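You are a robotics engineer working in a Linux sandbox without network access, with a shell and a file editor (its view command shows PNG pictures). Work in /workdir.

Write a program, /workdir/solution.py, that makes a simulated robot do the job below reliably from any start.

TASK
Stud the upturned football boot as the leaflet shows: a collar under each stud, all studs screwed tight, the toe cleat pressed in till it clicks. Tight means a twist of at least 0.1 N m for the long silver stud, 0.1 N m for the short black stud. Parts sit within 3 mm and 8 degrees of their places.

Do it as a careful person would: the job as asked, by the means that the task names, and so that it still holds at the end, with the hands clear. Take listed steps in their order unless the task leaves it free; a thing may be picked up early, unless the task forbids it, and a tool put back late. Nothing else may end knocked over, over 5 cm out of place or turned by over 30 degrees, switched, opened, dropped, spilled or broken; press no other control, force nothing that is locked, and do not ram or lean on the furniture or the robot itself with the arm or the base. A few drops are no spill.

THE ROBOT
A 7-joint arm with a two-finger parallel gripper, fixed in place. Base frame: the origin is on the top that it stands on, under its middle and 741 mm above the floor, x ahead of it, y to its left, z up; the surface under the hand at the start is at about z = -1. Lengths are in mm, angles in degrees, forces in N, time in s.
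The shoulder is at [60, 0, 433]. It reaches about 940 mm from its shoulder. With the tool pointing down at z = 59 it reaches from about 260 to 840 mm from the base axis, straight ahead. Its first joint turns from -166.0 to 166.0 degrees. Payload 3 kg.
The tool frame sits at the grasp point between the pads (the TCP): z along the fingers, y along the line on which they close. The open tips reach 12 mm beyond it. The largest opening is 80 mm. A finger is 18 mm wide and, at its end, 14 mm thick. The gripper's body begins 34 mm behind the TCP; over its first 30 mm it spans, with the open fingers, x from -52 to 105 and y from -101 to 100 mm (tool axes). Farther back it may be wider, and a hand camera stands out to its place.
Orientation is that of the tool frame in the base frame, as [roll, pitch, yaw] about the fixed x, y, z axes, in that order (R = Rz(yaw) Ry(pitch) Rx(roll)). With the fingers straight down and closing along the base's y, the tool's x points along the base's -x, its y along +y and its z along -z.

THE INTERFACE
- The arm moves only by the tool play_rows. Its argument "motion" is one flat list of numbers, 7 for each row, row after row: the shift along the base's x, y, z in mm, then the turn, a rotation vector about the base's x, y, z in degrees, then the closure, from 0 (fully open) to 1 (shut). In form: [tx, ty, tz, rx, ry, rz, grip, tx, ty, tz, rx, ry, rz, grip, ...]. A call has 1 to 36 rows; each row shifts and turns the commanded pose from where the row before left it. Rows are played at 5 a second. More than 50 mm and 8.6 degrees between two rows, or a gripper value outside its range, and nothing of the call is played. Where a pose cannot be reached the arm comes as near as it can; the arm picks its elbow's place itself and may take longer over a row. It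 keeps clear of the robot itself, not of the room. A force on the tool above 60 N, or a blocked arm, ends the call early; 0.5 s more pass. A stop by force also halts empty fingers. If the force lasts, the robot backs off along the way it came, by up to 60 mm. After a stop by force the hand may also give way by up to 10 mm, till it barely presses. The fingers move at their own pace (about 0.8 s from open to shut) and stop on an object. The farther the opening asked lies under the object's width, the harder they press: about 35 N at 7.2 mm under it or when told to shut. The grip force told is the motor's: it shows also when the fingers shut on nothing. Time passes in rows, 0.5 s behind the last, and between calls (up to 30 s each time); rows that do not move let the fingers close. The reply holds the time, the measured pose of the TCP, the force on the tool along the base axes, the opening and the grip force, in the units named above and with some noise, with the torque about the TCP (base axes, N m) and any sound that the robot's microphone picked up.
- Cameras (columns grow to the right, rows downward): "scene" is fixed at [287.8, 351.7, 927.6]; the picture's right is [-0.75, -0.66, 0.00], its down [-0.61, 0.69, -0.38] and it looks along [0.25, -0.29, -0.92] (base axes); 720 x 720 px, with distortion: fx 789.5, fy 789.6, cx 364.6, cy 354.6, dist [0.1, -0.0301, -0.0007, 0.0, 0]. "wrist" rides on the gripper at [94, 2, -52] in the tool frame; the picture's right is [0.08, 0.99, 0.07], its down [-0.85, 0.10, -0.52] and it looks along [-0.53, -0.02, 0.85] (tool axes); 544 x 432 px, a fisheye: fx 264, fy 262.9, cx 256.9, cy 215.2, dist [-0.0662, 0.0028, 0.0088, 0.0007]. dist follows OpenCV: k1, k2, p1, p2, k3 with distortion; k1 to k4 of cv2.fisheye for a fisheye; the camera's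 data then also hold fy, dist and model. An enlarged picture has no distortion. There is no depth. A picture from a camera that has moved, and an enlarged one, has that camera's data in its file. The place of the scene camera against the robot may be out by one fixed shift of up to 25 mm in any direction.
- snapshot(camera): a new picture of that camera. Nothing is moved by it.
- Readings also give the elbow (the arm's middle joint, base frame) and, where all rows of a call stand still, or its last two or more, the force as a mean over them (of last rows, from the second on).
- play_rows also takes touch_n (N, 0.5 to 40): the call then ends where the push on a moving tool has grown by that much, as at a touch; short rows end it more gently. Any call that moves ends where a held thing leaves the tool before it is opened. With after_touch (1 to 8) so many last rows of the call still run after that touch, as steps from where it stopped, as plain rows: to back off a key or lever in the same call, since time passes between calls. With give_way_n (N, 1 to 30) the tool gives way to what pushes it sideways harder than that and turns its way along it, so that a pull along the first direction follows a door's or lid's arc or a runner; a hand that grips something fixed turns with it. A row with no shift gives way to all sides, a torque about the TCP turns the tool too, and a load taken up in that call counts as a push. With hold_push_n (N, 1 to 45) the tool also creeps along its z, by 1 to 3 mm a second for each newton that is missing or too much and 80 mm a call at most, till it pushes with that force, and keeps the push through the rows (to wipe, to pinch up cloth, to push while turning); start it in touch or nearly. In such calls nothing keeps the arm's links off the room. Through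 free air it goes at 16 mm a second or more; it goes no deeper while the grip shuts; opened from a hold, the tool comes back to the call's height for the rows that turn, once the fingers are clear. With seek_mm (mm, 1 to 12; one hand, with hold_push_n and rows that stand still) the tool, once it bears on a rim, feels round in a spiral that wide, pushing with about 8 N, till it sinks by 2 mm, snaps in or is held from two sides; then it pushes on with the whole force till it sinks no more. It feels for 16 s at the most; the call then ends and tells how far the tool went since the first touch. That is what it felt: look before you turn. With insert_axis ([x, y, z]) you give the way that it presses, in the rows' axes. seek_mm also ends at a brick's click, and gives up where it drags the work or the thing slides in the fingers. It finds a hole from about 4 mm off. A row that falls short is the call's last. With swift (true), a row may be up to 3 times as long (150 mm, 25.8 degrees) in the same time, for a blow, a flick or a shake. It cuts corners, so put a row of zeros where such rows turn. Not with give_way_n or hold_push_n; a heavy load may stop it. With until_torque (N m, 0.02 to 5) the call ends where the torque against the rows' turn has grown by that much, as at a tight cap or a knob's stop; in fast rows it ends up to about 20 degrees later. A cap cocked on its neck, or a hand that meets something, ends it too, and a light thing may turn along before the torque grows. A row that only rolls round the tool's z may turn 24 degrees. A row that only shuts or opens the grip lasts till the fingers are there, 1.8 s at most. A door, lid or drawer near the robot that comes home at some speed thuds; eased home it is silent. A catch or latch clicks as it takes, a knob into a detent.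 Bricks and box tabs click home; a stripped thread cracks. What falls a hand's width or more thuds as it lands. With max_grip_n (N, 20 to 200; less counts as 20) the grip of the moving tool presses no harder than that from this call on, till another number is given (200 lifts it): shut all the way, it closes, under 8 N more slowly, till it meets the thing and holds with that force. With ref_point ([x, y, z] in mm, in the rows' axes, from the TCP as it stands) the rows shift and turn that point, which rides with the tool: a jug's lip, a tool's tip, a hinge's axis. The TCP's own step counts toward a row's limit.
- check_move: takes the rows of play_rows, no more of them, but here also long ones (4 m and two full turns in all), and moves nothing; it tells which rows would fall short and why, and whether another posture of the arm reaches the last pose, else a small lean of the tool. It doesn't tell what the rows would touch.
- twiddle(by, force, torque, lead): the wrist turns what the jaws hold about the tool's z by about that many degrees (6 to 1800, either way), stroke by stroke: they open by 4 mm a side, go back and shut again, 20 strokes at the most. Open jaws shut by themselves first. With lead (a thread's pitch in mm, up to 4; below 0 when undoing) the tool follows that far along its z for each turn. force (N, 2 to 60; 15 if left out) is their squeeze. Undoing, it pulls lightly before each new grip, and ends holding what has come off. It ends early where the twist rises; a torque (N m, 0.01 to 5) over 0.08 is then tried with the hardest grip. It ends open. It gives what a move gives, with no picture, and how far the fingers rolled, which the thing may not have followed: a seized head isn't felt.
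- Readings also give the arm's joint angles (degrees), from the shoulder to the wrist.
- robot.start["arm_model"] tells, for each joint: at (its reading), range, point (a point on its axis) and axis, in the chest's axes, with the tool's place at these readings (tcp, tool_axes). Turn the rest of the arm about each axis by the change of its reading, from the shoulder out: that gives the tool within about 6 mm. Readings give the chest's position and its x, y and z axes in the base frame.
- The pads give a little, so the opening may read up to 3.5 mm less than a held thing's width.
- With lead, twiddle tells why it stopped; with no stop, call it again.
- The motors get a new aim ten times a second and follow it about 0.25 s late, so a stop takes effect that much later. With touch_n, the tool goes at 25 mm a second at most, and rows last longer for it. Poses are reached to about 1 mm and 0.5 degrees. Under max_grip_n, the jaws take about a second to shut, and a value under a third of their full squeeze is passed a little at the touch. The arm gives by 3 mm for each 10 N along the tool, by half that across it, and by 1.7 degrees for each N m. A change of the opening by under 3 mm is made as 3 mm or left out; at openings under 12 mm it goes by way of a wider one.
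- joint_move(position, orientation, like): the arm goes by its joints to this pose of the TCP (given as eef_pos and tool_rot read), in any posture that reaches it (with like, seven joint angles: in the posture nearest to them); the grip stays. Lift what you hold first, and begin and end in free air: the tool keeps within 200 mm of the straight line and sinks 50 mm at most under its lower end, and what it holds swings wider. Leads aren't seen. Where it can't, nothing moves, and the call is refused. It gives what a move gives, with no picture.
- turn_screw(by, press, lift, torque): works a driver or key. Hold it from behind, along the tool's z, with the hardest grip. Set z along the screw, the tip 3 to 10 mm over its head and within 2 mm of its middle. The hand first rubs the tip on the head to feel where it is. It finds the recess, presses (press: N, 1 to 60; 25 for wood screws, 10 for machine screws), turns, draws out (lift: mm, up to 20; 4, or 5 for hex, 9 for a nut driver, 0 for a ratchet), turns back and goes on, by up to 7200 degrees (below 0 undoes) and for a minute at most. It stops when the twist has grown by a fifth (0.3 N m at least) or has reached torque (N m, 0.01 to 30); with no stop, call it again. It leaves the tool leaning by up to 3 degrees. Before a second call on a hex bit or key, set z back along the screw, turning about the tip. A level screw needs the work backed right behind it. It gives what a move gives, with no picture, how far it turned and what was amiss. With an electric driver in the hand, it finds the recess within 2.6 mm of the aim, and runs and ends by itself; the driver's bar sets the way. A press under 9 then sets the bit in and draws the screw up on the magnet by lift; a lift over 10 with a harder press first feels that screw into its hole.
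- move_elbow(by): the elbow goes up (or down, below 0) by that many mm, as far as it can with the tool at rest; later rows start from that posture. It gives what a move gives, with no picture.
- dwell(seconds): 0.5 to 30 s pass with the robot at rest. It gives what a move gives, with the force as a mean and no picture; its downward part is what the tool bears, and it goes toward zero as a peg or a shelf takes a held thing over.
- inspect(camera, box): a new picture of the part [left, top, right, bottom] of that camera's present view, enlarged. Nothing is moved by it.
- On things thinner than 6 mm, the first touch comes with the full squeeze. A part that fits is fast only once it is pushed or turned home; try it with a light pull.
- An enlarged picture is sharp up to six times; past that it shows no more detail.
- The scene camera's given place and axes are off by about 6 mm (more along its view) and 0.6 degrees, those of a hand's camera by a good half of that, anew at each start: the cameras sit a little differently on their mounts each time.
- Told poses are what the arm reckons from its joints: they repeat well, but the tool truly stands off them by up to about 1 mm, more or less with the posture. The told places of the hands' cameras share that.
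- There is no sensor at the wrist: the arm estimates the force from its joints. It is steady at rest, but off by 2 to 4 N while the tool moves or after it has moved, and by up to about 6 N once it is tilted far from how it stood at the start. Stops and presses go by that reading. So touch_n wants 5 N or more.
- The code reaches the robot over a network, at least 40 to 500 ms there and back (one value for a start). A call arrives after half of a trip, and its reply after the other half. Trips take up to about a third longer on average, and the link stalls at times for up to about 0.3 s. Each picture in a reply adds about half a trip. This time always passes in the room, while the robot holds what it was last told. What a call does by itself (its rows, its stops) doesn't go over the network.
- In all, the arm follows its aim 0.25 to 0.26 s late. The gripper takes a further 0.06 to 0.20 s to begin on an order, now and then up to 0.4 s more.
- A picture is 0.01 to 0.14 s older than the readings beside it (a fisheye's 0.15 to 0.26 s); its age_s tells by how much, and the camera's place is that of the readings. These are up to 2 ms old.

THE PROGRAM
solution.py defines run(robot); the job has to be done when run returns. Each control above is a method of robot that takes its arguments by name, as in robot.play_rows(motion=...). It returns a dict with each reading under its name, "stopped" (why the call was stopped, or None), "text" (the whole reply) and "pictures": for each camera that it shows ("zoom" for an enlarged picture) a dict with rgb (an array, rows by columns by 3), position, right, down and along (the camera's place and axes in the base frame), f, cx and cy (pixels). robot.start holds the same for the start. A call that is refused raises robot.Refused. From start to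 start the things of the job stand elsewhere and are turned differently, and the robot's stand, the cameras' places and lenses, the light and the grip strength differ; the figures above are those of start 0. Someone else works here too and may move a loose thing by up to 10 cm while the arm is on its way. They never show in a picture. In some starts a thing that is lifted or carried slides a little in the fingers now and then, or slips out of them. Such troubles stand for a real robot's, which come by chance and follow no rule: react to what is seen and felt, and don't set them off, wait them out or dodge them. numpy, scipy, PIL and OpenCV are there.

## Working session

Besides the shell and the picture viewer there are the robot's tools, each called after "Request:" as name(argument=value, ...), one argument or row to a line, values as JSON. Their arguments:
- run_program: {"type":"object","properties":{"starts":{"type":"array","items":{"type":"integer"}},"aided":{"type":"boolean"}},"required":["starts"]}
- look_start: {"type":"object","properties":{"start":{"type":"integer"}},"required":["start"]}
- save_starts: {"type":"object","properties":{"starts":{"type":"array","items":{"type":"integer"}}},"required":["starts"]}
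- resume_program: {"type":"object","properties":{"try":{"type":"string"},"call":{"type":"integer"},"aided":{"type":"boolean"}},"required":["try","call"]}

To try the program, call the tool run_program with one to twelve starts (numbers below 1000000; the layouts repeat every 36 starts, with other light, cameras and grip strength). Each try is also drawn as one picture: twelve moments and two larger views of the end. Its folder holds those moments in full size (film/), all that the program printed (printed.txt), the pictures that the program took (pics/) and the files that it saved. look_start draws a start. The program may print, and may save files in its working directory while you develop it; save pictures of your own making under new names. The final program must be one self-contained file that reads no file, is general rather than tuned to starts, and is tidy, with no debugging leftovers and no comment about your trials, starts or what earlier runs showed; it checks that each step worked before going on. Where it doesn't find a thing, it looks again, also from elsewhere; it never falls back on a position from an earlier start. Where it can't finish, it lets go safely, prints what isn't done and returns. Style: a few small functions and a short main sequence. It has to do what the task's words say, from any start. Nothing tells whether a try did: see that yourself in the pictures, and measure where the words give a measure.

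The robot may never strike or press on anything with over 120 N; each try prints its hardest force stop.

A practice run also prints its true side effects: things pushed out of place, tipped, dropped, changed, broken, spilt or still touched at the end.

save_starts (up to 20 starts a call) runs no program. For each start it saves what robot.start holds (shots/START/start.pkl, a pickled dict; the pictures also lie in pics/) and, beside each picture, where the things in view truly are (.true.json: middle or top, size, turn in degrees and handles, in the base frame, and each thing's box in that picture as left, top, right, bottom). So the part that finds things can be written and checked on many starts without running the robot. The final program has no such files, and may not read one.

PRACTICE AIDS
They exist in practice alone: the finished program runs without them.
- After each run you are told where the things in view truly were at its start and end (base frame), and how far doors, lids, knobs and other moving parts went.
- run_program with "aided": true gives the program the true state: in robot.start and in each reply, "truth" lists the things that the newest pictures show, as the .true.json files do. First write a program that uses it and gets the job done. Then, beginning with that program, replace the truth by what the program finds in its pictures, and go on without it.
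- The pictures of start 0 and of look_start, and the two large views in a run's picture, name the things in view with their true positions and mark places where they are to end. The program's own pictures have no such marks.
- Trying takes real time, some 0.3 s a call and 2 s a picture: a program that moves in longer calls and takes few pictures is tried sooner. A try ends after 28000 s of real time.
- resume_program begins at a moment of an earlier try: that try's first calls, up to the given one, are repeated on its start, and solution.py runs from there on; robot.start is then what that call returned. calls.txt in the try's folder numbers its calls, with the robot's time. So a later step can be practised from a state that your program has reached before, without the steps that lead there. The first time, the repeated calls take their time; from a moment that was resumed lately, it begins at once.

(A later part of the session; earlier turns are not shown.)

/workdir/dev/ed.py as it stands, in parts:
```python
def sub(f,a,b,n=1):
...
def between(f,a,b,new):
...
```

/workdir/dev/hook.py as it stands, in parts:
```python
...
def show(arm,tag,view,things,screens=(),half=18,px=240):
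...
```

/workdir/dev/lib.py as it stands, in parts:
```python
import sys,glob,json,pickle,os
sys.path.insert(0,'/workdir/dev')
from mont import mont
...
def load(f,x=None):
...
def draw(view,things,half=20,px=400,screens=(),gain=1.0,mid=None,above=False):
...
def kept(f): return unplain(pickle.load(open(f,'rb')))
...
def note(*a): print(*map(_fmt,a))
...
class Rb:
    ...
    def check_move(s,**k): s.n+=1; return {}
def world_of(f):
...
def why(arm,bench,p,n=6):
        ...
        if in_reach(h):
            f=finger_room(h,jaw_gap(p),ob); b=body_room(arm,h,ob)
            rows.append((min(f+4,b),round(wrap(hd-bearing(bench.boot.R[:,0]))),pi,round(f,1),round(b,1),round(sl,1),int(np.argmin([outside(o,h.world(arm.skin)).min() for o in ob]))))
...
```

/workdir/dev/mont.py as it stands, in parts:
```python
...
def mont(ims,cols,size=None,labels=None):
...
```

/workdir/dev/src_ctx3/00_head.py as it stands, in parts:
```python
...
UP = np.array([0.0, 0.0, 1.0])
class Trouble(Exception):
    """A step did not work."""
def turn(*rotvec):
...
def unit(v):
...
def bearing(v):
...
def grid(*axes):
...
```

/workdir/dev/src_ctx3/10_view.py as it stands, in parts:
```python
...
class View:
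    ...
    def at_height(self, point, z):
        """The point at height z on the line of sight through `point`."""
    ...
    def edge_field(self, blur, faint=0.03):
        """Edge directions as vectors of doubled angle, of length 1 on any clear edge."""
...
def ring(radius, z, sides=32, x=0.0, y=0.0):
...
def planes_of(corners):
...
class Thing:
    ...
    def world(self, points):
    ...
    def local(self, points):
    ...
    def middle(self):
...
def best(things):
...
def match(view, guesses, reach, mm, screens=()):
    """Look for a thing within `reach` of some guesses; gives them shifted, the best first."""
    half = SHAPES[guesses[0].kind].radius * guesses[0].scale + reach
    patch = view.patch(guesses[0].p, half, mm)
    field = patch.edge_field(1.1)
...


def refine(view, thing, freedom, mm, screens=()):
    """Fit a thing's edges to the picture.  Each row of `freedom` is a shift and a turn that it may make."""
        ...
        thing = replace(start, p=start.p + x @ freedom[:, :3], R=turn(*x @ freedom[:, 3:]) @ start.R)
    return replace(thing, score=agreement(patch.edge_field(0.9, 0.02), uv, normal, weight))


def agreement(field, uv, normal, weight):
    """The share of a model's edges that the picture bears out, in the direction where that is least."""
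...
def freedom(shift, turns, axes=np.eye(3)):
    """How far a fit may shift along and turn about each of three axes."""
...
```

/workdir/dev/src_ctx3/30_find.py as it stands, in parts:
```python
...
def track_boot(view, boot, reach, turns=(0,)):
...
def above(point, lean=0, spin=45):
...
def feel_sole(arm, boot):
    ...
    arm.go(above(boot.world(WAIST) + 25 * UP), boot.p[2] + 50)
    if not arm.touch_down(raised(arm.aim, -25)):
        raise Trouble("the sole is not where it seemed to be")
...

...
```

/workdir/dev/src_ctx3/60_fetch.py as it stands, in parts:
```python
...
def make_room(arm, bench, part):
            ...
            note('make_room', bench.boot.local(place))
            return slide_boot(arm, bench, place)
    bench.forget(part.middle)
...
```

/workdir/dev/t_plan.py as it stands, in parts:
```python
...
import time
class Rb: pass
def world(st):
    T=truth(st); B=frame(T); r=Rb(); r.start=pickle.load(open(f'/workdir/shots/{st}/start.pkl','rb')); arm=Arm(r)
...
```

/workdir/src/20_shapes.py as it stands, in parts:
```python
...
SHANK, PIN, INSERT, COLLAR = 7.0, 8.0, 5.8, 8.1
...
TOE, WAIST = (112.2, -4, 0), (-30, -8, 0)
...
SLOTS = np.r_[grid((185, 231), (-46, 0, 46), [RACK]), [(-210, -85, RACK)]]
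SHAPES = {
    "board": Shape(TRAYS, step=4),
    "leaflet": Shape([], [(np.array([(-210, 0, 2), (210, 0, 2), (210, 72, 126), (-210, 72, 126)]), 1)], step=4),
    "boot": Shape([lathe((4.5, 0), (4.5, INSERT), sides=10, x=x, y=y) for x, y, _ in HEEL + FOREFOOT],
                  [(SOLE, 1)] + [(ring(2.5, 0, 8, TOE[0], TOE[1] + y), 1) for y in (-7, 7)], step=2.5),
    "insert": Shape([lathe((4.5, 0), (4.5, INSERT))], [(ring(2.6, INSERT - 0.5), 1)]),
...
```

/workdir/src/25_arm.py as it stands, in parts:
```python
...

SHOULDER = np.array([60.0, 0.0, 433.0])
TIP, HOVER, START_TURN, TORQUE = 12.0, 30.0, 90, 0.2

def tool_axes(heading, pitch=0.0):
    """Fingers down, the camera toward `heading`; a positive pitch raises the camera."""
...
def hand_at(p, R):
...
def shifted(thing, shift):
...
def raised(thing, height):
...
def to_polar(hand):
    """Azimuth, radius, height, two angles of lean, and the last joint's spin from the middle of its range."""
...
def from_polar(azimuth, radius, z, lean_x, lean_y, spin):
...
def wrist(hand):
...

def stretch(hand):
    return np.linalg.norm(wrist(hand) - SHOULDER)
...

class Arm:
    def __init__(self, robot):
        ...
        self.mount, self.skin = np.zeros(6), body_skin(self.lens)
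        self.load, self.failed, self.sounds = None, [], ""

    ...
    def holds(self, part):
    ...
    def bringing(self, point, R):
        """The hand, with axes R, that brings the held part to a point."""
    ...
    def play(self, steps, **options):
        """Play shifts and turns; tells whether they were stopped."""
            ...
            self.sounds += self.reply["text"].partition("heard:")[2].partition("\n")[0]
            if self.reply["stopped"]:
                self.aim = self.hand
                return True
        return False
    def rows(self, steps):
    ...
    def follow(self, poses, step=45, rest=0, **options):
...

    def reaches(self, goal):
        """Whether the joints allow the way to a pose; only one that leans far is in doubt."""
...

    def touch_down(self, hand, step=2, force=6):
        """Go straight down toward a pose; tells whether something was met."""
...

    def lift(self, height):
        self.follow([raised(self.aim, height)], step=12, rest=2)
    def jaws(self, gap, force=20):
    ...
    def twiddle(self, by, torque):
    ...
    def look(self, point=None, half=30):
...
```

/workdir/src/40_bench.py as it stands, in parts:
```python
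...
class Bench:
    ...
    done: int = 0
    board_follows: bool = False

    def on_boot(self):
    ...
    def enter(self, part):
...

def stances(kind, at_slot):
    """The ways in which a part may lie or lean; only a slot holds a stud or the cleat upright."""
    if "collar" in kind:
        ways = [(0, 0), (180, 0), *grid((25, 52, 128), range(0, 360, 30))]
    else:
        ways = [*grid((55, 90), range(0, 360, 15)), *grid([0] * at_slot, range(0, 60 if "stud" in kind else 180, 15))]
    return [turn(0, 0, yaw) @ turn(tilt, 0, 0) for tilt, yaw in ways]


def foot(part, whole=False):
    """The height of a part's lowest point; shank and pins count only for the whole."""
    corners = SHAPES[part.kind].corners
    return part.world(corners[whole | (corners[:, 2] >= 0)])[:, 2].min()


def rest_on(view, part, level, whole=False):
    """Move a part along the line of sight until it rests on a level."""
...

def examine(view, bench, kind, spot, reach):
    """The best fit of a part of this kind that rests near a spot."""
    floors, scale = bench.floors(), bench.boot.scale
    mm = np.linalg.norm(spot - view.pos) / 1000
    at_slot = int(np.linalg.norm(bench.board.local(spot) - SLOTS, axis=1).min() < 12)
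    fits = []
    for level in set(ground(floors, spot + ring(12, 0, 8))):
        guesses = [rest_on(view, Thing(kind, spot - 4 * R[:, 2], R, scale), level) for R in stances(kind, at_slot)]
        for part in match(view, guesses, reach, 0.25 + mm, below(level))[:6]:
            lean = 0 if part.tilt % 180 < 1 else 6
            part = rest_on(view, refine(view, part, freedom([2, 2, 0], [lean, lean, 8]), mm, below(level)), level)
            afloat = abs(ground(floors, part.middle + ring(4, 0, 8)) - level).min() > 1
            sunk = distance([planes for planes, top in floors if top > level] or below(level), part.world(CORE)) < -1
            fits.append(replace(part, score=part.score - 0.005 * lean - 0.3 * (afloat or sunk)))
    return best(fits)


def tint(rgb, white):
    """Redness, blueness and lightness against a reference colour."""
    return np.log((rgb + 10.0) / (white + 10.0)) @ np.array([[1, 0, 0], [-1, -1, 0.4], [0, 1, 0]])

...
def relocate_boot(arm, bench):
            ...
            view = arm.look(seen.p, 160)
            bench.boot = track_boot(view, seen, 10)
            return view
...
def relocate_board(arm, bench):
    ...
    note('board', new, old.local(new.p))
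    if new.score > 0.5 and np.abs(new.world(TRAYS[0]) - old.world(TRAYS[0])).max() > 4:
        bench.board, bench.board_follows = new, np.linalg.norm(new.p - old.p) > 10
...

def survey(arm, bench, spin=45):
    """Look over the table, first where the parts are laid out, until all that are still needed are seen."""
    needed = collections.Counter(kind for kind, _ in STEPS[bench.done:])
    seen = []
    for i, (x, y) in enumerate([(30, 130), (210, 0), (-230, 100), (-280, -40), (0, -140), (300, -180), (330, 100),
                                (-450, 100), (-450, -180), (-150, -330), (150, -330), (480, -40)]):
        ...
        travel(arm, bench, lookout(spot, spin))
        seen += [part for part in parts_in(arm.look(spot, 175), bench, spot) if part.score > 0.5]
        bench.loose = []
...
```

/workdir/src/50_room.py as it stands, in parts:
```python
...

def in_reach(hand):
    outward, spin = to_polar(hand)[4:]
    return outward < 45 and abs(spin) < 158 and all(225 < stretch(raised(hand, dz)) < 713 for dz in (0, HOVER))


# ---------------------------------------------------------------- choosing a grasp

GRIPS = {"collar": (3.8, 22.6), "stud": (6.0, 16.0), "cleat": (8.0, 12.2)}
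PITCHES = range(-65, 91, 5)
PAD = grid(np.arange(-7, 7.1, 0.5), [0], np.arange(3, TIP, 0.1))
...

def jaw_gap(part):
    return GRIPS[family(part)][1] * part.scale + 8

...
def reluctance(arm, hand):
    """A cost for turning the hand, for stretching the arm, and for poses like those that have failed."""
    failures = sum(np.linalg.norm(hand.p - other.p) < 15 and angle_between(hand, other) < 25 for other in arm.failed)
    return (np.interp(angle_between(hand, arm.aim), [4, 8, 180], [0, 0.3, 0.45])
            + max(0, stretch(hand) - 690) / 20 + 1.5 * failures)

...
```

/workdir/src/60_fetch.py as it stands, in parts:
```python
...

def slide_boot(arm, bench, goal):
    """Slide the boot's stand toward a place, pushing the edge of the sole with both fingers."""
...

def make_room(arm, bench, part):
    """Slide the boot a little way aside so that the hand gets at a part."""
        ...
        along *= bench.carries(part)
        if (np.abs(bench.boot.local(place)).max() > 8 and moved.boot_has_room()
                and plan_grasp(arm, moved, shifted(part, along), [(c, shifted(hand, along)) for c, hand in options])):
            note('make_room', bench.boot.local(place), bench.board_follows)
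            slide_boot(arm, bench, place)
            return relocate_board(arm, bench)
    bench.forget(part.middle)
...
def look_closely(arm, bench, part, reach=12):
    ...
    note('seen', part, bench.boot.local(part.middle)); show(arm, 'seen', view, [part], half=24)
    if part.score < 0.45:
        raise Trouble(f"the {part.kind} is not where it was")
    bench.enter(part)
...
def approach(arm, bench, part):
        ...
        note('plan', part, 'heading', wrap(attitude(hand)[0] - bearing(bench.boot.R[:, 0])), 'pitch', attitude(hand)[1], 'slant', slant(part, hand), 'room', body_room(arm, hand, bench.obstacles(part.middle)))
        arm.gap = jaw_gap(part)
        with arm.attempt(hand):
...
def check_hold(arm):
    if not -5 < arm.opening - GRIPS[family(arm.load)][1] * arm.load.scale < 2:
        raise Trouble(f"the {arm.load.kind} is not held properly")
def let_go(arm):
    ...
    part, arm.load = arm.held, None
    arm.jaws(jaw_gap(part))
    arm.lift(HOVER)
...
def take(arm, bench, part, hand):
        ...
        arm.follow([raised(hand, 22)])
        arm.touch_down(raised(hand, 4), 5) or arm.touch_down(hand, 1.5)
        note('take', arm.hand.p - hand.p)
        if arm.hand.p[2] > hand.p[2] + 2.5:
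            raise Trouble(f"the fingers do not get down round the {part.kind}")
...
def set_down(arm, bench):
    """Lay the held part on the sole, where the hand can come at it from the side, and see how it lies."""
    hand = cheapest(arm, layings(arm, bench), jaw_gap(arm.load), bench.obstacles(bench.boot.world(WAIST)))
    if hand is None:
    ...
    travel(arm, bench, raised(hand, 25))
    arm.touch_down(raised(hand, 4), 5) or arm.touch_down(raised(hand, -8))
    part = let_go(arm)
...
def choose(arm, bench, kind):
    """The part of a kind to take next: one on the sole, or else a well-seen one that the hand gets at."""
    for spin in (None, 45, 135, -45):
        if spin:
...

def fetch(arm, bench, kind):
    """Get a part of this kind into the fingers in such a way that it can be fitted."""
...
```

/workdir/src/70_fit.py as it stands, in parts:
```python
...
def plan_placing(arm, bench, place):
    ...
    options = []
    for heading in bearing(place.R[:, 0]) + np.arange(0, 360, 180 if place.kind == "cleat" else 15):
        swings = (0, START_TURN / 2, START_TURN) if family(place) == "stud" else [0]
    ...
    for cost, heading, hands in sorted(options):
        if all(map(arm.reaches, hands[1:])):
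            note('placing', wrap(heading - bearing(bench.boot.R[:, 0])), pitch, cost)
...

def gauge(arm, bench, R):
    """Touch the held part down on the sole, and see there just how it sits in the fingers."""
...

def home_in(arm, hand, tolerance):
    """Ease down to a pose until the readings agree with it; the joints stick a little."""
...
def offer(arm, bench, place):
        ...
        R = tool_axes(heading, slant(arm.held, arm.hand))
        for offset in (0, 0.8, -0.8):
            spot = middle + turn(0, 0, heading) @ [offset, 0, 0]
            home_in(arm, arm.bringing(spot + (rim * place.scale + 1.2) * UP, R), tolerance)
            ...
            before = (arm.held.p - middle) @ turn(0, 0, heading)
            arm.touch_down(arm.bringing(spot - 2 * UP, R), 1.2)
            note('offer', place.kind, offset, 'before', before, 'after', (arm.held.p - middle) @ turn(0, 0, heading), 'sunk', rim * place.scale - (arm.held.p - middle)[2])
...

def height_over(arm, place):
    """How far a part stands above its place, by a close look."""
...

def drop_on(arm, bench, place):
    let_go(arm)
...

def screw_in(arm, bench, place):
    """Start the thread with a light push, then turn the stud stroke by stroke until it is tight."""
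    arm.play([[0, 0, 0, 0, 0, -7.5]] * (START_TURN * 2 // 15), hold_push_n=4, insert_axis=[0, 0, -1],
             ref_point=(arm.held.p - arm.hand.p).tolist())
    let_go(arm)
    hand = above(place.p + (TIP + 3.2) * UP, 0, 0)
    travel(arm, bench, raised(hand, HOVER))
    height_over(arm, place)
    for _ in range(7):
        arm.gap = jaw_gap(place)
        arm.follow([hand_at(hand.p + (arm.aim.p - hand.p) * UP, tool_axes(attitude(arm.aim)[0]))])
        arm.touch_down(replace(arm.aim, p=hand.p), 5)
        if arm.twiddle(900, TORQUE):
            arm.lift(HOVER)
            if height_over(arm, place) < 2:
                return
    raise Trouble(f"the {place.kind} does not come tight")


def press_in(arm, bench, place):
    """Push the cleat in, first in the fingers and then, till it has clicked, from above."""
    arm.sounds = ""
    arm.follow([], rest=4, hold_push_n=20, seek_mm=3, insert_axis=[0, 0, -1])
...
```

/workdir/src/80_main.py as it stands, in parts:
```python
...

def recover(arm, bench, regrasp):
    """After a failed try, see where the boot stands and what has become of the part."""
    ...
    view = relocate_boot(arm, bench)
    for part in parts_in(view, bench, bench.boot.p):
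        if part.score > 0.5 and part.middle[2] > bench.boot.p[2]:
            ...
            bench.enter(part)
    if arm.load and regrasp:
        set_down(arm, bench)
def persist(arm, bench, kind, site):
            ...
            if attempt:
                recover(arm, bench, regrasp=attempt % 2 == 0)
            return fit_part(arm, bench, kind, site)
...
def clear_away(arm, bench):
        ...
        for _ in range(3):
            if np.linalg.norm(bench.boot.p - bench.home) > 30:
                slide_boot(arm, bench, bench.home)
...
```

```bash
cd /workdir && python3 - <<'EOF'
import sys; sys.path.insert(0,'/workdir/dev')
from ed import *
f='10_view.py'
sub(f,'agreement(patch.edge_field(0.9, 0.02), uv, normal, weight)','agreement(patch.edge_field(1.4, 0.01), uv, normal, weight)')
sub(f,'''    half = SHAPES[guesses[0].kind].radius * guesses[0].scale + reach
    patch = view.patch(guesses[0].p, half, mm)''','''    radius = SHAPES[guesses[0].kind].radius * guesses[0].scale
    perspective = 1 + 0.4 * min(1, radius / np.linalg.norm(guesses[0].p - view.pos))
    patch = view.patch(guesses[0].p, radius * perspective + reach, mm)''')
f='25_arm.py'
sub(f,'12.0, 30.0, 90, 0.2','12.0, 30.0, 45, 0.2')
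between(f,'def stretch(hand)','class Arm','''def posture(hand):
    """About the joint angles for a pose, with the elbow straight up."""
    azimuth, _, _, _, lean, spin = to_polar(hand)
    reach = wrist(hand) - SHOULDER
    far, rise = np.linalg.norm(reach), np.degrees(np.arcsin(unit(reach)[2]))
    a, b = np.degrees(np.arccos(np.clip((far ** 2 + LIMBS ** 2 - LIMBS[::-1] ** 2) / (2 * far * LIMBS), -1, 1)))
    return np.array([azimuth, 75.4 - rise - a, 0, a + b + 26.7, 0, 77.9 + rise - b + lean, spin - 45])


def route(start, goal, height):
    """Poses up to a height, across and down again; near the base the hand keeps off and leans out."""
    corners = np.array([to_polar(hand) for hand in (start, start, goal, goal)])
    corners[1:3, 2] = max(height, start.p[2], goal.p[2])
    poses = []
    for a, b in zip(corners, corners[1:]):
        count = int(np.linalg.norm((b - a) / [3, 35, 35, 5, 5, 7]) + 1.9)
        for q, p in zip(np.linspace(a, b, count), np.linspace(from_polar(*a).p, from_polar(*b).p, count) - SHOULDER):
            q[:2] = bearing(p), max(np.hypot(*p[:2]), min(q[1], 330))
            while posture(from_polar(*q))[3] > 167 and q[4] < 40:
                q[4] += 2
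            poses.append(from_polar(*q))
    return poses + [goal]


''')
sub(f,'SHOULDER = np.array([60.0, 0.0, 433.0])','SHOULDER, LIMBS = np.array([60.0, 0.0, 433.0]), np.array([327, 393])')
sub(f,'''            if self.reply["stopped"]:
                self.aim = self.hand
''','''            if "out of reach" in self.reply["text"]:
                self.aim = self.hand
                raise Trouble("a pose is out of reach")
            if self.reply["stopped"]:
                self.aim = self.hand
''')
between(f,'    def reaches(self','    def touch_down','''    def reaches(self, goal, *further):
        """Whether the joints allow the way to a pose and on from there; only leaning ones are in doubt."""
        poses = [self.aim, *route(self.aim, goal, 230)[::-4][::-1], *further]
        steps = list(map(motion_between, poses, poses[1:]))
        return goal.tilt > 172 or "would fall short" not in self.robot.check_move(motion=self.rows(steps))

    def go(self, goal, height, **descent):
        poses = route(self.aim, goal, height)
        summit = max(range(len(poses)), key=lambda i: (round(poses[i].p[2]), i))
        if self.follow(poses[:summit]) or self.square_elbow() or self.follow(poses[summit:], rest=2, **descent):
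            raise Trouble("the hand is stopped on its way")

    def square_elbow(self):
        """Undo the slow twist that the shoulder joints take on against each other."""
        if abs(self.reply["joint angles"][2]) > 35 and abs(to_polar(self.aim)[3]) < 8:
            self.follow([raised(self.aim, max(0, 250 - self.aim.p[2]))])
            with contextlib.suppress(self.robot.Refused):
                self.reply = self.robot.joint_move(
                    position=self.aim.p.tolist(), like=posture(self.aim).tolist(),
                    orientation=Rotation.from_matrix(self.aim.R).as_euler("xyz", True).tolist())

''')
between(f,'    def touch_down','    def lift','''    def touch_down(self, hand, step=1):
        """Go straight down toward a pose; tells whether something was met."""
        met = self.follow([hand], step=step, touch_n=6)
        if met and np.hypot(*(self.hand.p - hand.p)[:2]) < 2:
            self.aim = raised(hand, self.hand.p[2] - hand.p[2])
        return met

    def lower(self, hand, beyond=0):
        """Feel the way down to a pose, or a little beyond it, slowly at the end; gives the height over it."""
        if not self.touch_down(raised(hand, 4), 3.5):
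            self.touch_down(raised(hand, -beyond))
        return self.hand.p[2] - hand.p[2]

''')
sub('30_find.py','''    if not arm.touch_down(raised(arm.aim, -25)):''','''    if not arm.touch_down(raised(arm.aim, -25), 0.8):''')
f='40_bench.py'
between(f,'def stances','def foot','''def stances(kind, at_slot):
    """The ways in which a part may lie or lean; only a slot holds a stud or the cleat upright."""
    if "collar" in kind:
        ways = [(0, 0), (180, 0), *grid((25, 52, 128), range(0, 360, 30))]
    else:
        ways = [*grid((58, 90, 122), range(0, 360, 15)),
                *grid([0 if at_slot else 180], range(0, 60 if "stud" in kind else 180, 15))]
    return [turn(0, 0, yaw) @ turn(tilt, 0, 0) for tilt, yaw in ways]


def rolled(part):
    """A stud turned about its axis in all the ways that look different."""
    return [replace(part, R=part.R @ turn(0, 0, roll)) for roll in range(0, 60 if "stud" in part.kind else 1, 15)]


''')
between(f,'def examine','def tint','''def examine(view, bench, kind, spot, reach):
    """The best fit of a part of this kind that rests near a spot."""
    floors, scale = bench.floors(), bench.boot.scale
    mm = np.linalg.norm(spot - view.pos) / 1000
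    at_slot = np.linalg.norm(bench.board.local(spot) - SLOTS, axis=1).min() < 14
    fits = []
    for level in set(ground(floors, spot + ring(12, 0, 8))):
        guesses = [rest_on(view, Thing(kind, spot - 4 * R[:, 2], R, scale), level) for R in stances(kind, at_slot)]
        guesses = sum(map(rolled, match(view, guesses, reach, 0.25 + mm, below(level))[:16]), [])
        for part in match(view, guesses, reach, 0.25 + mm, below(level))[:6]:
            lean = 0 if part.tilt % 179 < 2 else 6
            part = rest_on(view, refine(view, part, freedom([2, 2, 0], [lean, lean, 8]), mm, below(level)), level)
            afloat = abs(ground(floors, part.middle + ring(4, 0, 8)) - level).min() > 1
            sunk = distance([planes for planes, top in floors if top > level] or below(level), part.world(CORE)) < -1
            taken = any(np.linalg.norm(part.middle - other.middle) < 14 for other in bench.on_boot()[6:])
            fits.append(replace(part, score=part.score - 0.005 * lean - 0.3 * (afloat or sunk or taken)))
    return best(fits)


''')
sub(f,'''            bench.boot = track_boot(view, seen, 10)''','''            bench.boot = refine(view, seen, freedom([3, 3, 0], [0, 0, 2]), 0.5)
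            note('  fine', bench.boot)''')
sub(f,'if new.score > 0.5 and','if new.score > 0.35 and')
sub(f,'''bench, spot) if part.score > 0.5]''','''bench, spot) if part.score > 0.45]''')
sub(f,'''    board_follows: bool = False
''','''    surveys: int = 0
    board_follows: bool = False
''')
sub(f,'def survey(arm, bench, spin=45):','def survey(arm, bench):')
sub(f,'''    seen = []
    for i, (x, y)''','''    seen, spin = [], (45, 45, 135, -45)[bench.surveys % 4]
    bench.surveys += 1
    for i, (x, y)''')
f='50_room.py'
between(f,'def in_reach','# ---------------------------------------------------------------- choosing a grasp','''def in_reach(hand):
    return all(43 < q[3] < 171 and q[5] > -30 and abs(q[6] + 45) < 150 for q in map(posture, (hand, raised(hand, HOVER))))


''')
sub(f,'''    return (np.interp(angle_between(hand, arm.aim), [4, 8, 180], [0, 0.3, 0.45])
            + max(0, stretch(hand) - 690) / 20 + 1.5 * failures)''','''    q = posture(hand)
    strain = max(0, 60 - q[3]) / 15 + max(0, -10 - q[5]) / 50 + max(0, abs(q[6] + 45) - 100) / 100
    return np.interp(angle_between(hand, arm.aim), [4, 8, 180], [0, 0.3, 0.45]) + strain + 1.5 * failures''')
sub(f,'for stretching the arm','for joints near their ends')
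f='60_fetch.py'
between(f,'def slide_boot','def make_room','''def next_push(arm, bench, goal):
    """Where the fingers stand beside the sole to push the boot toward a place, and how far; None if it is there."""
    for x, y, facing, most in (0, 43.5, 97, 60), (0, -42.4, -100, 30), (125, 0, 13, 45), (-125.5, 0, 180, 45):
        edge = bench.boot.world([x, y, 0])
        way = unit(bench.boot.p - edge)
        hands = [hand_at(edge - 22 * way, tool_axes(bearing(bench.boot.R[:, 0]) + facing + side, pitch))
                 for pitch, side in grid((0, 15, -15), (0, 180))]
        if (goal - bench.boot.p) @ way > 7:
            return next(filter(in_reach, hands), None), way, min((goal - bench.boot.p) @ way, most)
    return None, None, 0


def slide_boot(arm, bench, goal):
    """Slide the boot's stand toward a place, pushing the edge of the sole with both fingers."""
    hand, way, far = next_push(arm, bench, goal)
    arm.gap = 44
    travel(arm, bench, raised(hand, 45))
    if arm.lower(hand) > 5:
        raise Trouble("the fingers do not get down beside the sole")
    arm.follow([shifted(hand, (far + 13) * way)], step=3, touch_n=25)
    arm.follow([shifted(arm.aim, -8 * way)])
    bench.boot = shifted(bench.boot, far * way)
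    relocate_boot(arm, bench)
    relocate_board(arm, bench)


''')
sub(f,'''        if (np.abs(bench.boot.local(place)).max() > 8 and moved.boot_has_room()''','''        if (next_push(arm, bench, place)[0] and moved.boot_has_room()''')
sub(f,'''            slide_boot(arm, bench, place)
            return relocate_board(arm, bench)''','''            return slide_boot(arm, bench, place)''')
sub(f,'''    if part.score < 0.45:
        raise''','''    if part.score < (0.45 if family(part) == "collar" else 0.3):
        raise''')
sub(f,'''        arm.touch_down(raised(hand, 4), 5) or arm.touch_down(hand, 1.5)
        note('take', arm.hand.p - hand.p)
        if arm.hand.p[2] > hand.p[2] + 2.5:''','''        if arm.lower(hand) > 2.5:''')
sub(f,'''    arm.touch_down(raised(hand, 4), 5) or arm.touch_down(raised(hand, -8))''','''    arm.lower(hand, 10)''')
between(f,'    for spin in (None, 45, 135, -45):','def fetch','''    if not any(part.kind == kind for part in bench.loose):
        survey(arm, bench)
    parts = sorted((part for part in bench.loose if part.kind == kind), key=lambda part: -part.score)
    if not parts:
        raise Trouble(f"no {kind} is to be seen")
    parts = [part for part in parts if part.middle[2] > bench.boot.p[2]] or parts
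    return next((part for part in parts if plan_grasp(arm, bench, part)), parts[0])


''')
f='70_fit.py'
sub(f,'''        if all(map(arm.reaches, hands[1:])):''','''        if arm.reaches(hands[1], *hands):''')
between(f,'def gauge','def home_in','''def locate(view, guess, reach, screens):
    """Find an upright thing near a guess, at the height of the guess."""
    fits = match(view, rolled(guess), reach, 0.3, screens)[:2]
    return best(refine(view, fit, freedom([1, 1, 0], [0, 0, 3]), 0.12, screens) for fit in [guess, *fits])


def gauge(arm, bench, R):
    """Touch the held part down on the sole, and see there just how it sits in the fingers."""
    spot = bench.boot.world(WAIST)
    hand = arm.bringing(spot - foot(replace(arm.load, p=np.zeros(3), R=R @ arm.load.R), True) * UP, R)
    travel(arm, bench, raised(hand, 22))
    check_hold(arm)
    if abs(arm.lower(hand, 8)) > 7:
        raise Trouble("the sole is not felt where it should be")
    arm.follow([], rest=2)
    view, held, screens = arm.look(arm.held.middle, 25), arm.held, hand_screens(arm)
    loose = freedom([2, 2, 0], [0.5, 3, 4], tool_axes(bearing(R[:, 0])))
    fits = []
    for lean in range(-30, 31, 6):
        guess = rest_on(view, replace(held, R=turn(*lean * R[:, 1]) @ held.R), spot[2], True)
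        fit = refine(view, match(view, rolled(guess), 5, 0.3, screens)[0], loose, 0.15, screens)
        surprise = min(abs(slant(fit, hand) - slant(held, hand)), 99 if family(fit) == "stud" else fit.tilt)
        fits.append(replace(rest_on(view, fit, spot[2], True), score=fit.score - surprise / 150))
    part = rest_on(view, refine(view, best(fits), loose / 2, 0.1, screens), spot[2], True)
    note('gauge', part, 'in hand', arm.hand.local(part.p), 'was', arm.load.p, 'slant', slant(part, arm.hand), slant(arm.held, arm.hand)); show(arm, 'held', view, [part], screens)
    if part.score < 0.35:
        raise Trouble(f"the {part.kind} cannot be made out in the fingers")
    arm.holds(part)


def sight(arm, bench, place, R):
    """Hover behind a place and find its exact middle."""
    kind = {"collar": "insert", "stud": "blue collar", "cleat": "holes"}[family(place)]
    mark = replace(raised(place, bench.boot.p[2] - place.p[2]), kind=kind)
    hover = arm.bringing(mark.p + 34 * R[:, 2] / R[2, 2], R)
    arm.follow([raised(arm.aim, 40), raised(hover, 10), raised(hover, 10), hover], step=25, rest=3)
    view, screens = arm.look((mark.middle + arm.held.middle) / 2, 42), hand_screens(arm)
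    seen = locate(view, mark, 12, screens + [planes_of(arm.held.world(SHAPES[place.kind].corners))])
    held = locate(view, arm.held, 4, screens)
    slid = np.linalg.norm(np.cross(held.p - arm.held.p, unit(held.p - view.pos)))
    note('sight', seen, bench.boot.R.T @ (seen.p - mark.p), 'slid', slid, held.score); show(arm, 'site', view, [seen, held], screens, half=30)
    if seen.score < 0.4 or slid > 1.2:
        raise Trouble(f"the {place.kind} and its place are not seen where they should be")
    bench.boot = shifted(bench.boot, seen.p - mark.p)
    return seen.p


''')
sub(f,'''arm.touch_down(arm.bringing(spot - 2 * UP, R), 1.2)''','''arm.touch_down(arm.bringing(spot - 2 * UP, R))''')
sub(f,'''        for offset in (0, 0.8, -0.8):
''','''        arm.follow([arm.bringing(middle + 32 * UP, R)], step=20)
        for offset in (0, 0.8, -0.8):
''')
between(f,'def height_over','def drop_on','''def height_over(arm, bench, place):
    """How far a part stands above its place, by a close look; a stud is measured from its collar."""
    view, screens = arm.look(place.middle, 32), hand_screens(arm)
    if family(place) == "stud":
        collar = replace(place, kind="blue collar", p=place.world(-COLLAR * UP))
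        shift = locate(view, collar, 6, screens + [planes_of(place.world(SHAPES[place.kind].corners))]).p - collar.p
        place, bench.boot = shifted(place, shift), shifted(bench.boot, shift)
        note('collar shift', shift)
    part = locate(view, place, 8, screens + below(place.p[2]))
    sight_line = part.middle - view.pos
    back = (place.middle - view.pos)[:2] @ sight_line[:2] / (sight_line[:2] @ sight_line[:2])
    miss = view.pos + back * sight_line - place.middle
    note('height_over', part, miss); show(arm, 'done', view, [part], screens + below(place.p[2]))
    return miss[2] if part.score > 0.3 and np.hypot(*miss[:2]) < 3 else np.inf


''')
between(f,'def screw_in','def press_in','''def screw_in(arm, bench, place):
    """Start the thread with a light push, then turn the stud stroke by stroke until it is tight."""
    arm.play([[0, 0, 0, 0, 0, -START_TURN / 9]] * 9, hold_push_n=4, insert_axis=[0, 0, -1],
             ref_point=(arm.held.p - arm.hand.p).tolist())
    let_go(arm)
    for spin in (0, 0, 0, 60, -60, 0):
        hand = above(place.p + (TIP + 3.2) * UP, 0, spin)
        arm.gap = jaw_gap(place)
        arm.go(raised(hand, 20), 0)
        arm.lower(hand)
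        arm.jaws(0)
        if arm.opening < 8:
            break
        tight = arm.twiddle(950, TORQUE)
        arm.gap = jaw_gap(place)
        arm.lift(HOVER)
        if tight and height_over(arm, bench, place) < 2:
            return
    raise Trouble(f"the {place.kind} does not come tight")


''')
sub(f,'height_over(arm, place)','height_over(arm, bench, place)',9)
f='80_main.py'
sub(f,'def recover(arm, bench, regrasp):','def recover(arm, bench, kind, regrasp):')
sub(f,'recover(arm, bench, regrasp=','recover(arm, bench, kind, regrasp=')
between(f,'    for part in parts_in(view','    if arm.load and regrasp','''    if not arm.load:
        stray = best(examine(view, bench, kind, bench.boot.world(spot), 20)
                     for spot in grid(range(-100, 101, 50), (-20, 20), [5]))
        note('stray', stray)
        if stray.score > 0.38 and stray.middle[2] > bench.boot.p[2]:
            bench.enter(stray)
''')
sub(f,'''            if np.linalg.norm(bench.boot.p - bench.home) > 30:''','''            if np.linalg.norm(bench.boot.p - bench.home) > 32 and next_push(arm, bench, bench.home)[0]:''')
for f in('60_fetch.py','80_main.py'): sub(f,'next_push(arm, bench','next_push(bench',9)
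EOF
./mk.sh; cat > dev/t_ex.py <<'EOF'
from lib import *
import time
ims=[]
for f in sys.argv[1:]:
    D=kept(f); d=os.path.dirname(f); n=int(os.path.basename(f)[1:5])
    bs=[b for b in glob.glob(d+'/bench*.pkl')+glob.glob(d+'/state*.pkl') if int(__import__('re').findall(r'\d+',b)[-1])<=n]
    arm,bench=world_of(max(bs,key=lambda b:int(__import__('re').findall(r'\d+',b)[-1]))); t=D['things'][0]; v=D['view']
    mid=v.at_height(v.pos+100*v.axes[:,2],t.middle[2]); t0=time.time()
    p=examine(v,bench,t.kind,mid,14); note(f[-30:],p,time.time()-t0); ims.append(draw(v,[p],20,240))
cv2.imwrite('/workdir/view/a.png',mont(ims,6,None,['']*len(ims)))
EOF
cd dev; R=/workdir/runs/019_start; python3 t_ex.py ${R}33/f0{365,406,425}_seen.pkl ${R}7/f0274_seen.pkl ${R}8/f01{52,89}_seen.pkl ${R}17/f0281_seen.pkl ${R}0/f0{450,501}_seen.pkl ${R}17/f00{5,6}*_seen.pkl
```

```text
1397 solution.py
uns/019_start33/f0365_seen.pkl <black stud [782.01 289.32  14.31] yaw 41.8 tilt 57.6 s 1.0744 sc -0.08> 0.52
uns/019_start33/f0406_seen.pkl <black stud [816.9  258.6   19.14] yaw -22.8 tilt 123.6 s 1.0744 sc 0.05> 0.50
uns/019_start33/f0425_seen.pkl <black stud [785.99 285.19  15.95] yaw -118.8 tilt 88.7 s 1.0744 sc -0.01> 0.50
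runs/019_start7/f0274_seen.pkl <silver stud [261.91  29.3   36.2 ] yaw 75.0 tilt 124.4 s 1.0776 sc 0.03> 0.63
runs/019_start8/f0152_seen.pkl <silver stud [494.57  85.77 127.61] yaw -166.9 tilt 90.7 s 0.9717 sc 0.71> 0.54
runs/019_start8/f0189_seen.pkl <silver stud [508.21  75.11 127.68] yaw -163.8 tilt 91.2 s 0.9717 sc 0.64> 0.51
uns/019_start17/f0281_seen.pkl <silver stud [ 506.81 -171.55  127.08] yaw -118.6 tilt 58.6 s 1.0255 sc -0.06> 0.56
runs/019_start0/f0450_seen.pkl <cleat [592.66 294.4   15.39] yaw 135.4 tilt 56.0 s 0.9369 sc -0.07> 0.43
runs/019_start0/f0501_seen.pkl <cleat [505.63 145.3  121.25] yaw 164.2 tilt 62.8 s 0.9369 sc 0.27> 0.41Traceback (most recent call last):
  File "/workdir/dev/t_ex.py", line 5, in <module>
    D=kept(f); d=os.path.dirname(f); n=int(os.path.basename(f)[1:5])
  File "/workdir/dev/lib.py", line 29, in kept
    def kept(f): return unplain(pickle.load(open(f,'rb')))
                                            ~~~~^^^^^^^^
FileNotFoundError: [Errno 2] No such file or directory: '/workdir/runs/019_start17/f005*_seen.pkl'
```

View /workdir/view/a.png

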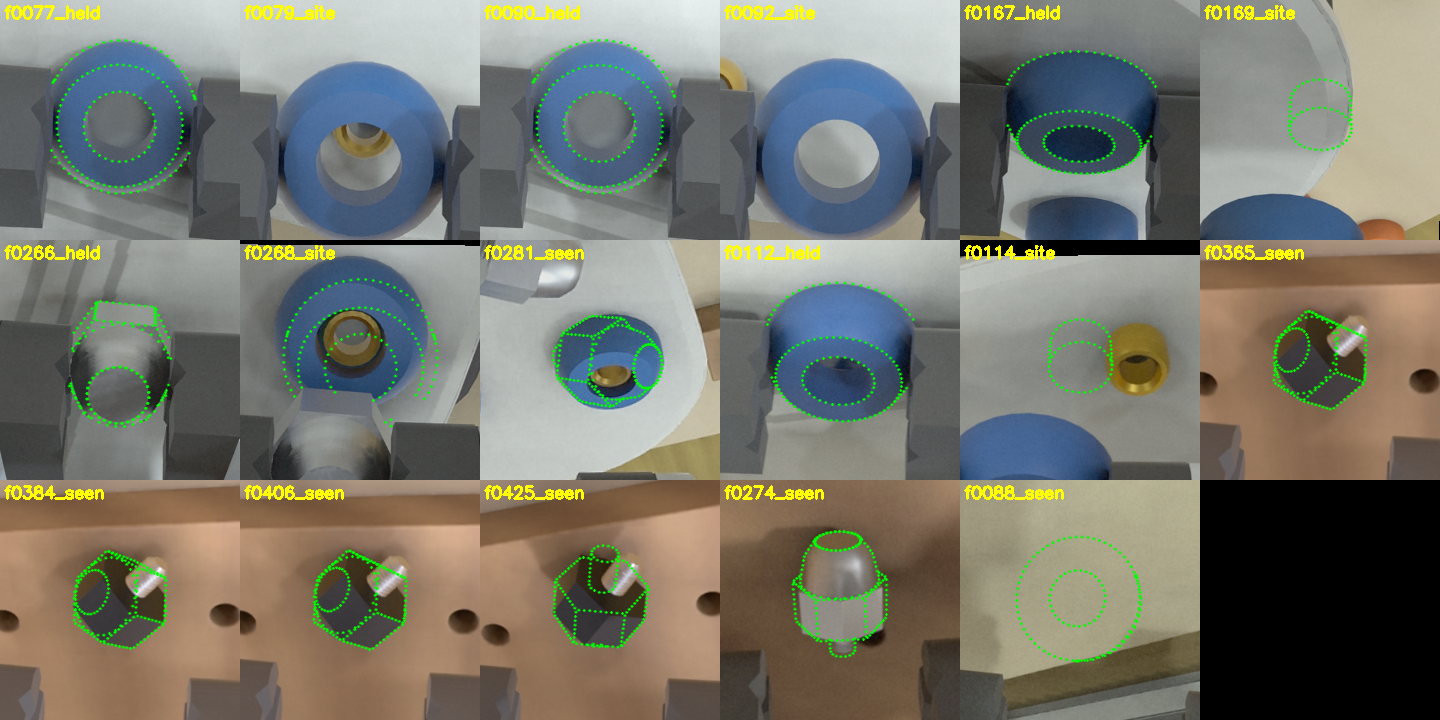

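```bash
cd /workdir/dev; sed -i 's/mid=v.at_height(v.pos+100\*v.axes\[:,2\],t.middle\[2\])/mid=t.middle if t.score>.25 or t.p[2]<100 else bench.boot.world([-30,-8,6])/' t_ex.py; R=/workdir/runs/019_start; python3 t_ex.py ${R}33/f0{365,406,425}_seen.pkl ${R}7/f0274_seen.pkl ${R}8/f01{52,89}_seen.pkl ${R}0/f0{450,501}_seen.pkl ${R}17/f006*_seen.pkl
```

```text
uns/019_start33/f0365_seen.pkl <black stud [798.16 281.84  30.46] yaw -131.5 tilt 89.8 s 1.0744 sc 0.78> 0.91
uns/019_start33/f0406_seen.pkl <black stud [798.42 281.9   30.46] yaw -131.6 tilt 90.0 s 1.0744 sc 0.78> 0.90
uns/019_start33/f0425_seen.pkl <black stud [798.43 281.91  30.46] yaw -131.5 tilt 89.5 s 1.0744 sc 0.80> 0.88
runs/019_start7/f0274_seen.pkl <silver stud [273.65  65.29  32.13] yaw -61.2 tilt 91.0 s 1.0776 sc 0.62> 0.57
runs/019_start8/f0152_seen.pkl <silver stud [494.57  85.77 127.6 ] yaw -166.8 tilt 90.7 s 0.9717 sc 0.70> 0.49
runs/019_start8/f0189_seen.pkl <silver stud [508.17  75.11 127.64] yaw -163.8 tilt 90.9 s 0.9717 sc 0.63> 0.46
runs/019_start0/f0450_seen.pkl <cleat [583.31 299.62  23.81] yaw 136.5 tilt 0.0 s 0.9369 sc 0.72> 0.36
runs/019_start0/f0501_seen.pkl <cleat [505.47 144.41 120.67] yaw 178.4 tilt 59.2 s 0.9369 sc 0.25> 0.38
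uns/019_start17/f0065_seen.pkl <blue collar [ 636.13 -358.47    1.44] yaw -1.5 tilt 51.0 s 1.0255 sc 0.84> 0.46
```

View /workdir/view/a.png

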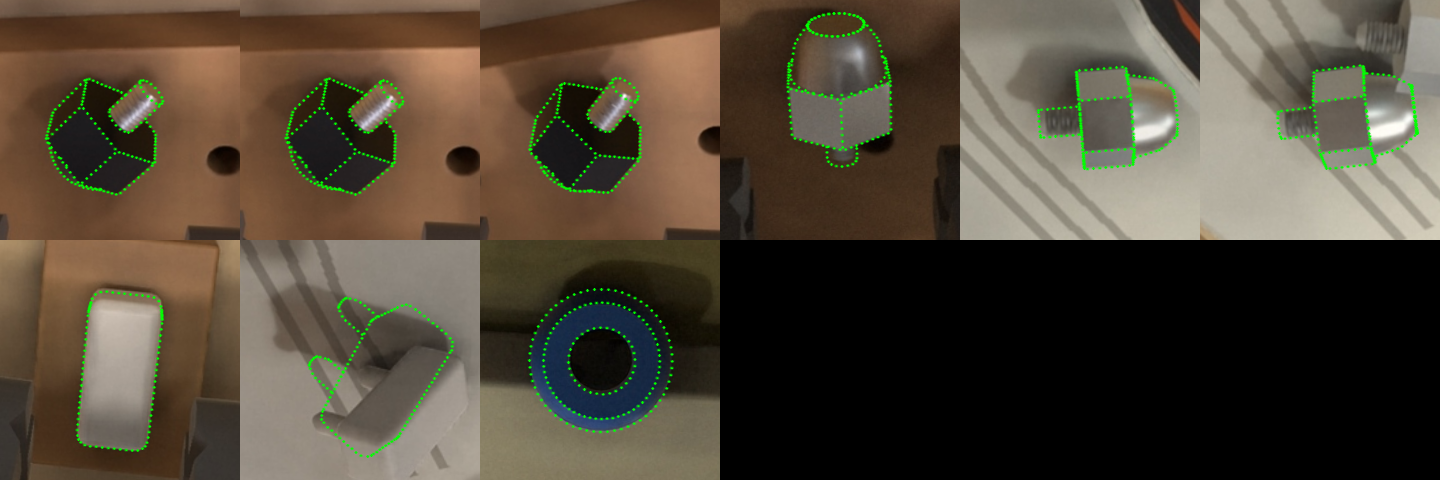

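```bash
cd /workdir && python3 - <<'EOF'
import sys; sys.path.insert(0,'/workdir/dev')
from ed import *
f='40_bench.py'
sub(f,'grid((58, 90, 122), range','grid((58, 90), range')
sub(f,'''    return [turn(0, 0, yaw) @ turn(tilt, 0, 0) for tilt, yaw in ways]''','''    return [turn(0, 0, yaw) @ turn(*tilt * axis) for tilt, yaw in ways for axis in np.eye(3)[:1 + (kind == "cleat")]]''')
f='50_room.py'
sub(f,'''def jaw_gap(part):
    return GRIPS[family(part)][1] * part.scale + 8''','''def width(part):
    """How wide a part is where the jaws take it; a cleat on its side is taken by its ends."""
    return part.scale * (25.2 if part.kind == "cleat" and abs(part.R[2, 1]) > 0.3 else GRIPS[family(part)][1])''')
sub(f,'jaw_gap(part)','width(part) + PLAY')
sub(f,'PITCHES = range(-65, 91, 5)','PITCHES, PLAY = range(-65, 91, 5), 8')
f='60_fetch.py'
sub(f,'arm.gap = jaw_gap(part)','arm.gap = width(part) + PLAY')
sub(f,'arm.opening - GRIPS[family(arm.load)][1] * arm.load.scale <','arm.opening - arm.span <')
sub(f,'arm.jaws(jaw_gap(part))','arm.jaws(arm.span + PLAY)')
sub(f,'jaw_gap(arm.load)','arm.span + PLAY')
sub(f,'''        arm.holds(part)
''','''        arm.holds(part)
        arm.span = width(part)
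''')
f='70_fit.py'
sub(f,'jaw_gap(place)','arm.span + PLAY',9)
sub(f,'''    for heading in bearing(place.R[:, 0]) + np.arange(''','''    first = bearing(place.R[:, 0]) + 90 * (abs(arm.load.R[1, 0]) > 0.7)
    for heading in first + np.arange(''')
sub('25_arm.py','self.load, self.failed, self.sounds = None, [], ""','self.load, self.span, self.failed, self.sounds = None, 0.0, [], ""')
for g in('lib.py',):
    s=open('/workdir/dev/'+g).read().replace('jaw_gap(p)','width(p)+PLAY'); open('/workdir/dev/'+g,'w').write(s)
s=open('/workdir/dev/t_plan.py').read().replace('class Rb: pass\n',''); open('/workdir/dev/t_plan.py','w').write(s)
EOF
./mk.sh; grep -n "jaw_gap\|stretch" solution.py; cd dev; time OMP_NUM_THREADS=1 python3 t_plan.py | cut -c1-260 | grep -E "NONE|sil|bla|cle"; OMP_NUM_THREADS=1 python3 t_lay.py 2>&1 | grep -v cpu | cut -c1-80 | head -32
```

```text
1400 solution.py
7 75s: blu[ 38 133] [  0 -40] h-90 p0 r5; ora[-160  160] NONE r579 az140 leaf[-160.   -5.]; sil[303  38] NONE r255 az85 leaf[ 303. -127.]
9 33s: ora[-401  -31] NONE r252 az77 leaf[-380. -218.]
17 76s: blu[ 22 117] [  0 -40] h60 p15 r10; blu[-221  140] NONE r680 az149 leaf[-221.  -25.]; bla[190 -47] [-20  40] h0 p15 r4
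20 66s: blu[-294   84] NONE r732 az156 leaf[-212. -103.]; bla[190 -47] [-20  40] h-75 p15 r4
21 34s: bla[175 -43] [  0 -40] h-120 p30 r4
22 78s: blu[-12 129] [  0 -40] h-112 p0 r8; sil[192   1] [-20 -40] h165 p-5 r7; sil[240  48] NONE r845 az25 leaf[ 240. -117.]; bla[193  48] [-20 -20] h0 p10 r10
25 38s: ora[-120  142] NONE r658 az145 leaf[-120.  -23.]
30 25s: blu[-227  141] NONE r743 az150 leaf[-244.  -10.]
31 48s: ora[ 21 143] [  0 -40] h-82 p-5 r8; bla[182 -46] [-20 -40] h-120 p30 r7
33 29s: bla[267 -29] NONE r790 az17 leaf[ 267. -194.]
silver stud tilt 90 take h-60 p0 slant 90 room 28 pad [1.9 0.  5.9]
Traceback (most recent call last):
  File "/workdir/dev/t_lay.py", line 12, in <module>
    h=cheapest(arm,layings(arm,bench),jaw_gap(p),bench.obstacles(bench.boot.worl
                                      ^^^^^^^
NameError: name 'jaw_gap' is not defined
real	7m55.046s
user	15m19.782s
sys	0m0.199s
```

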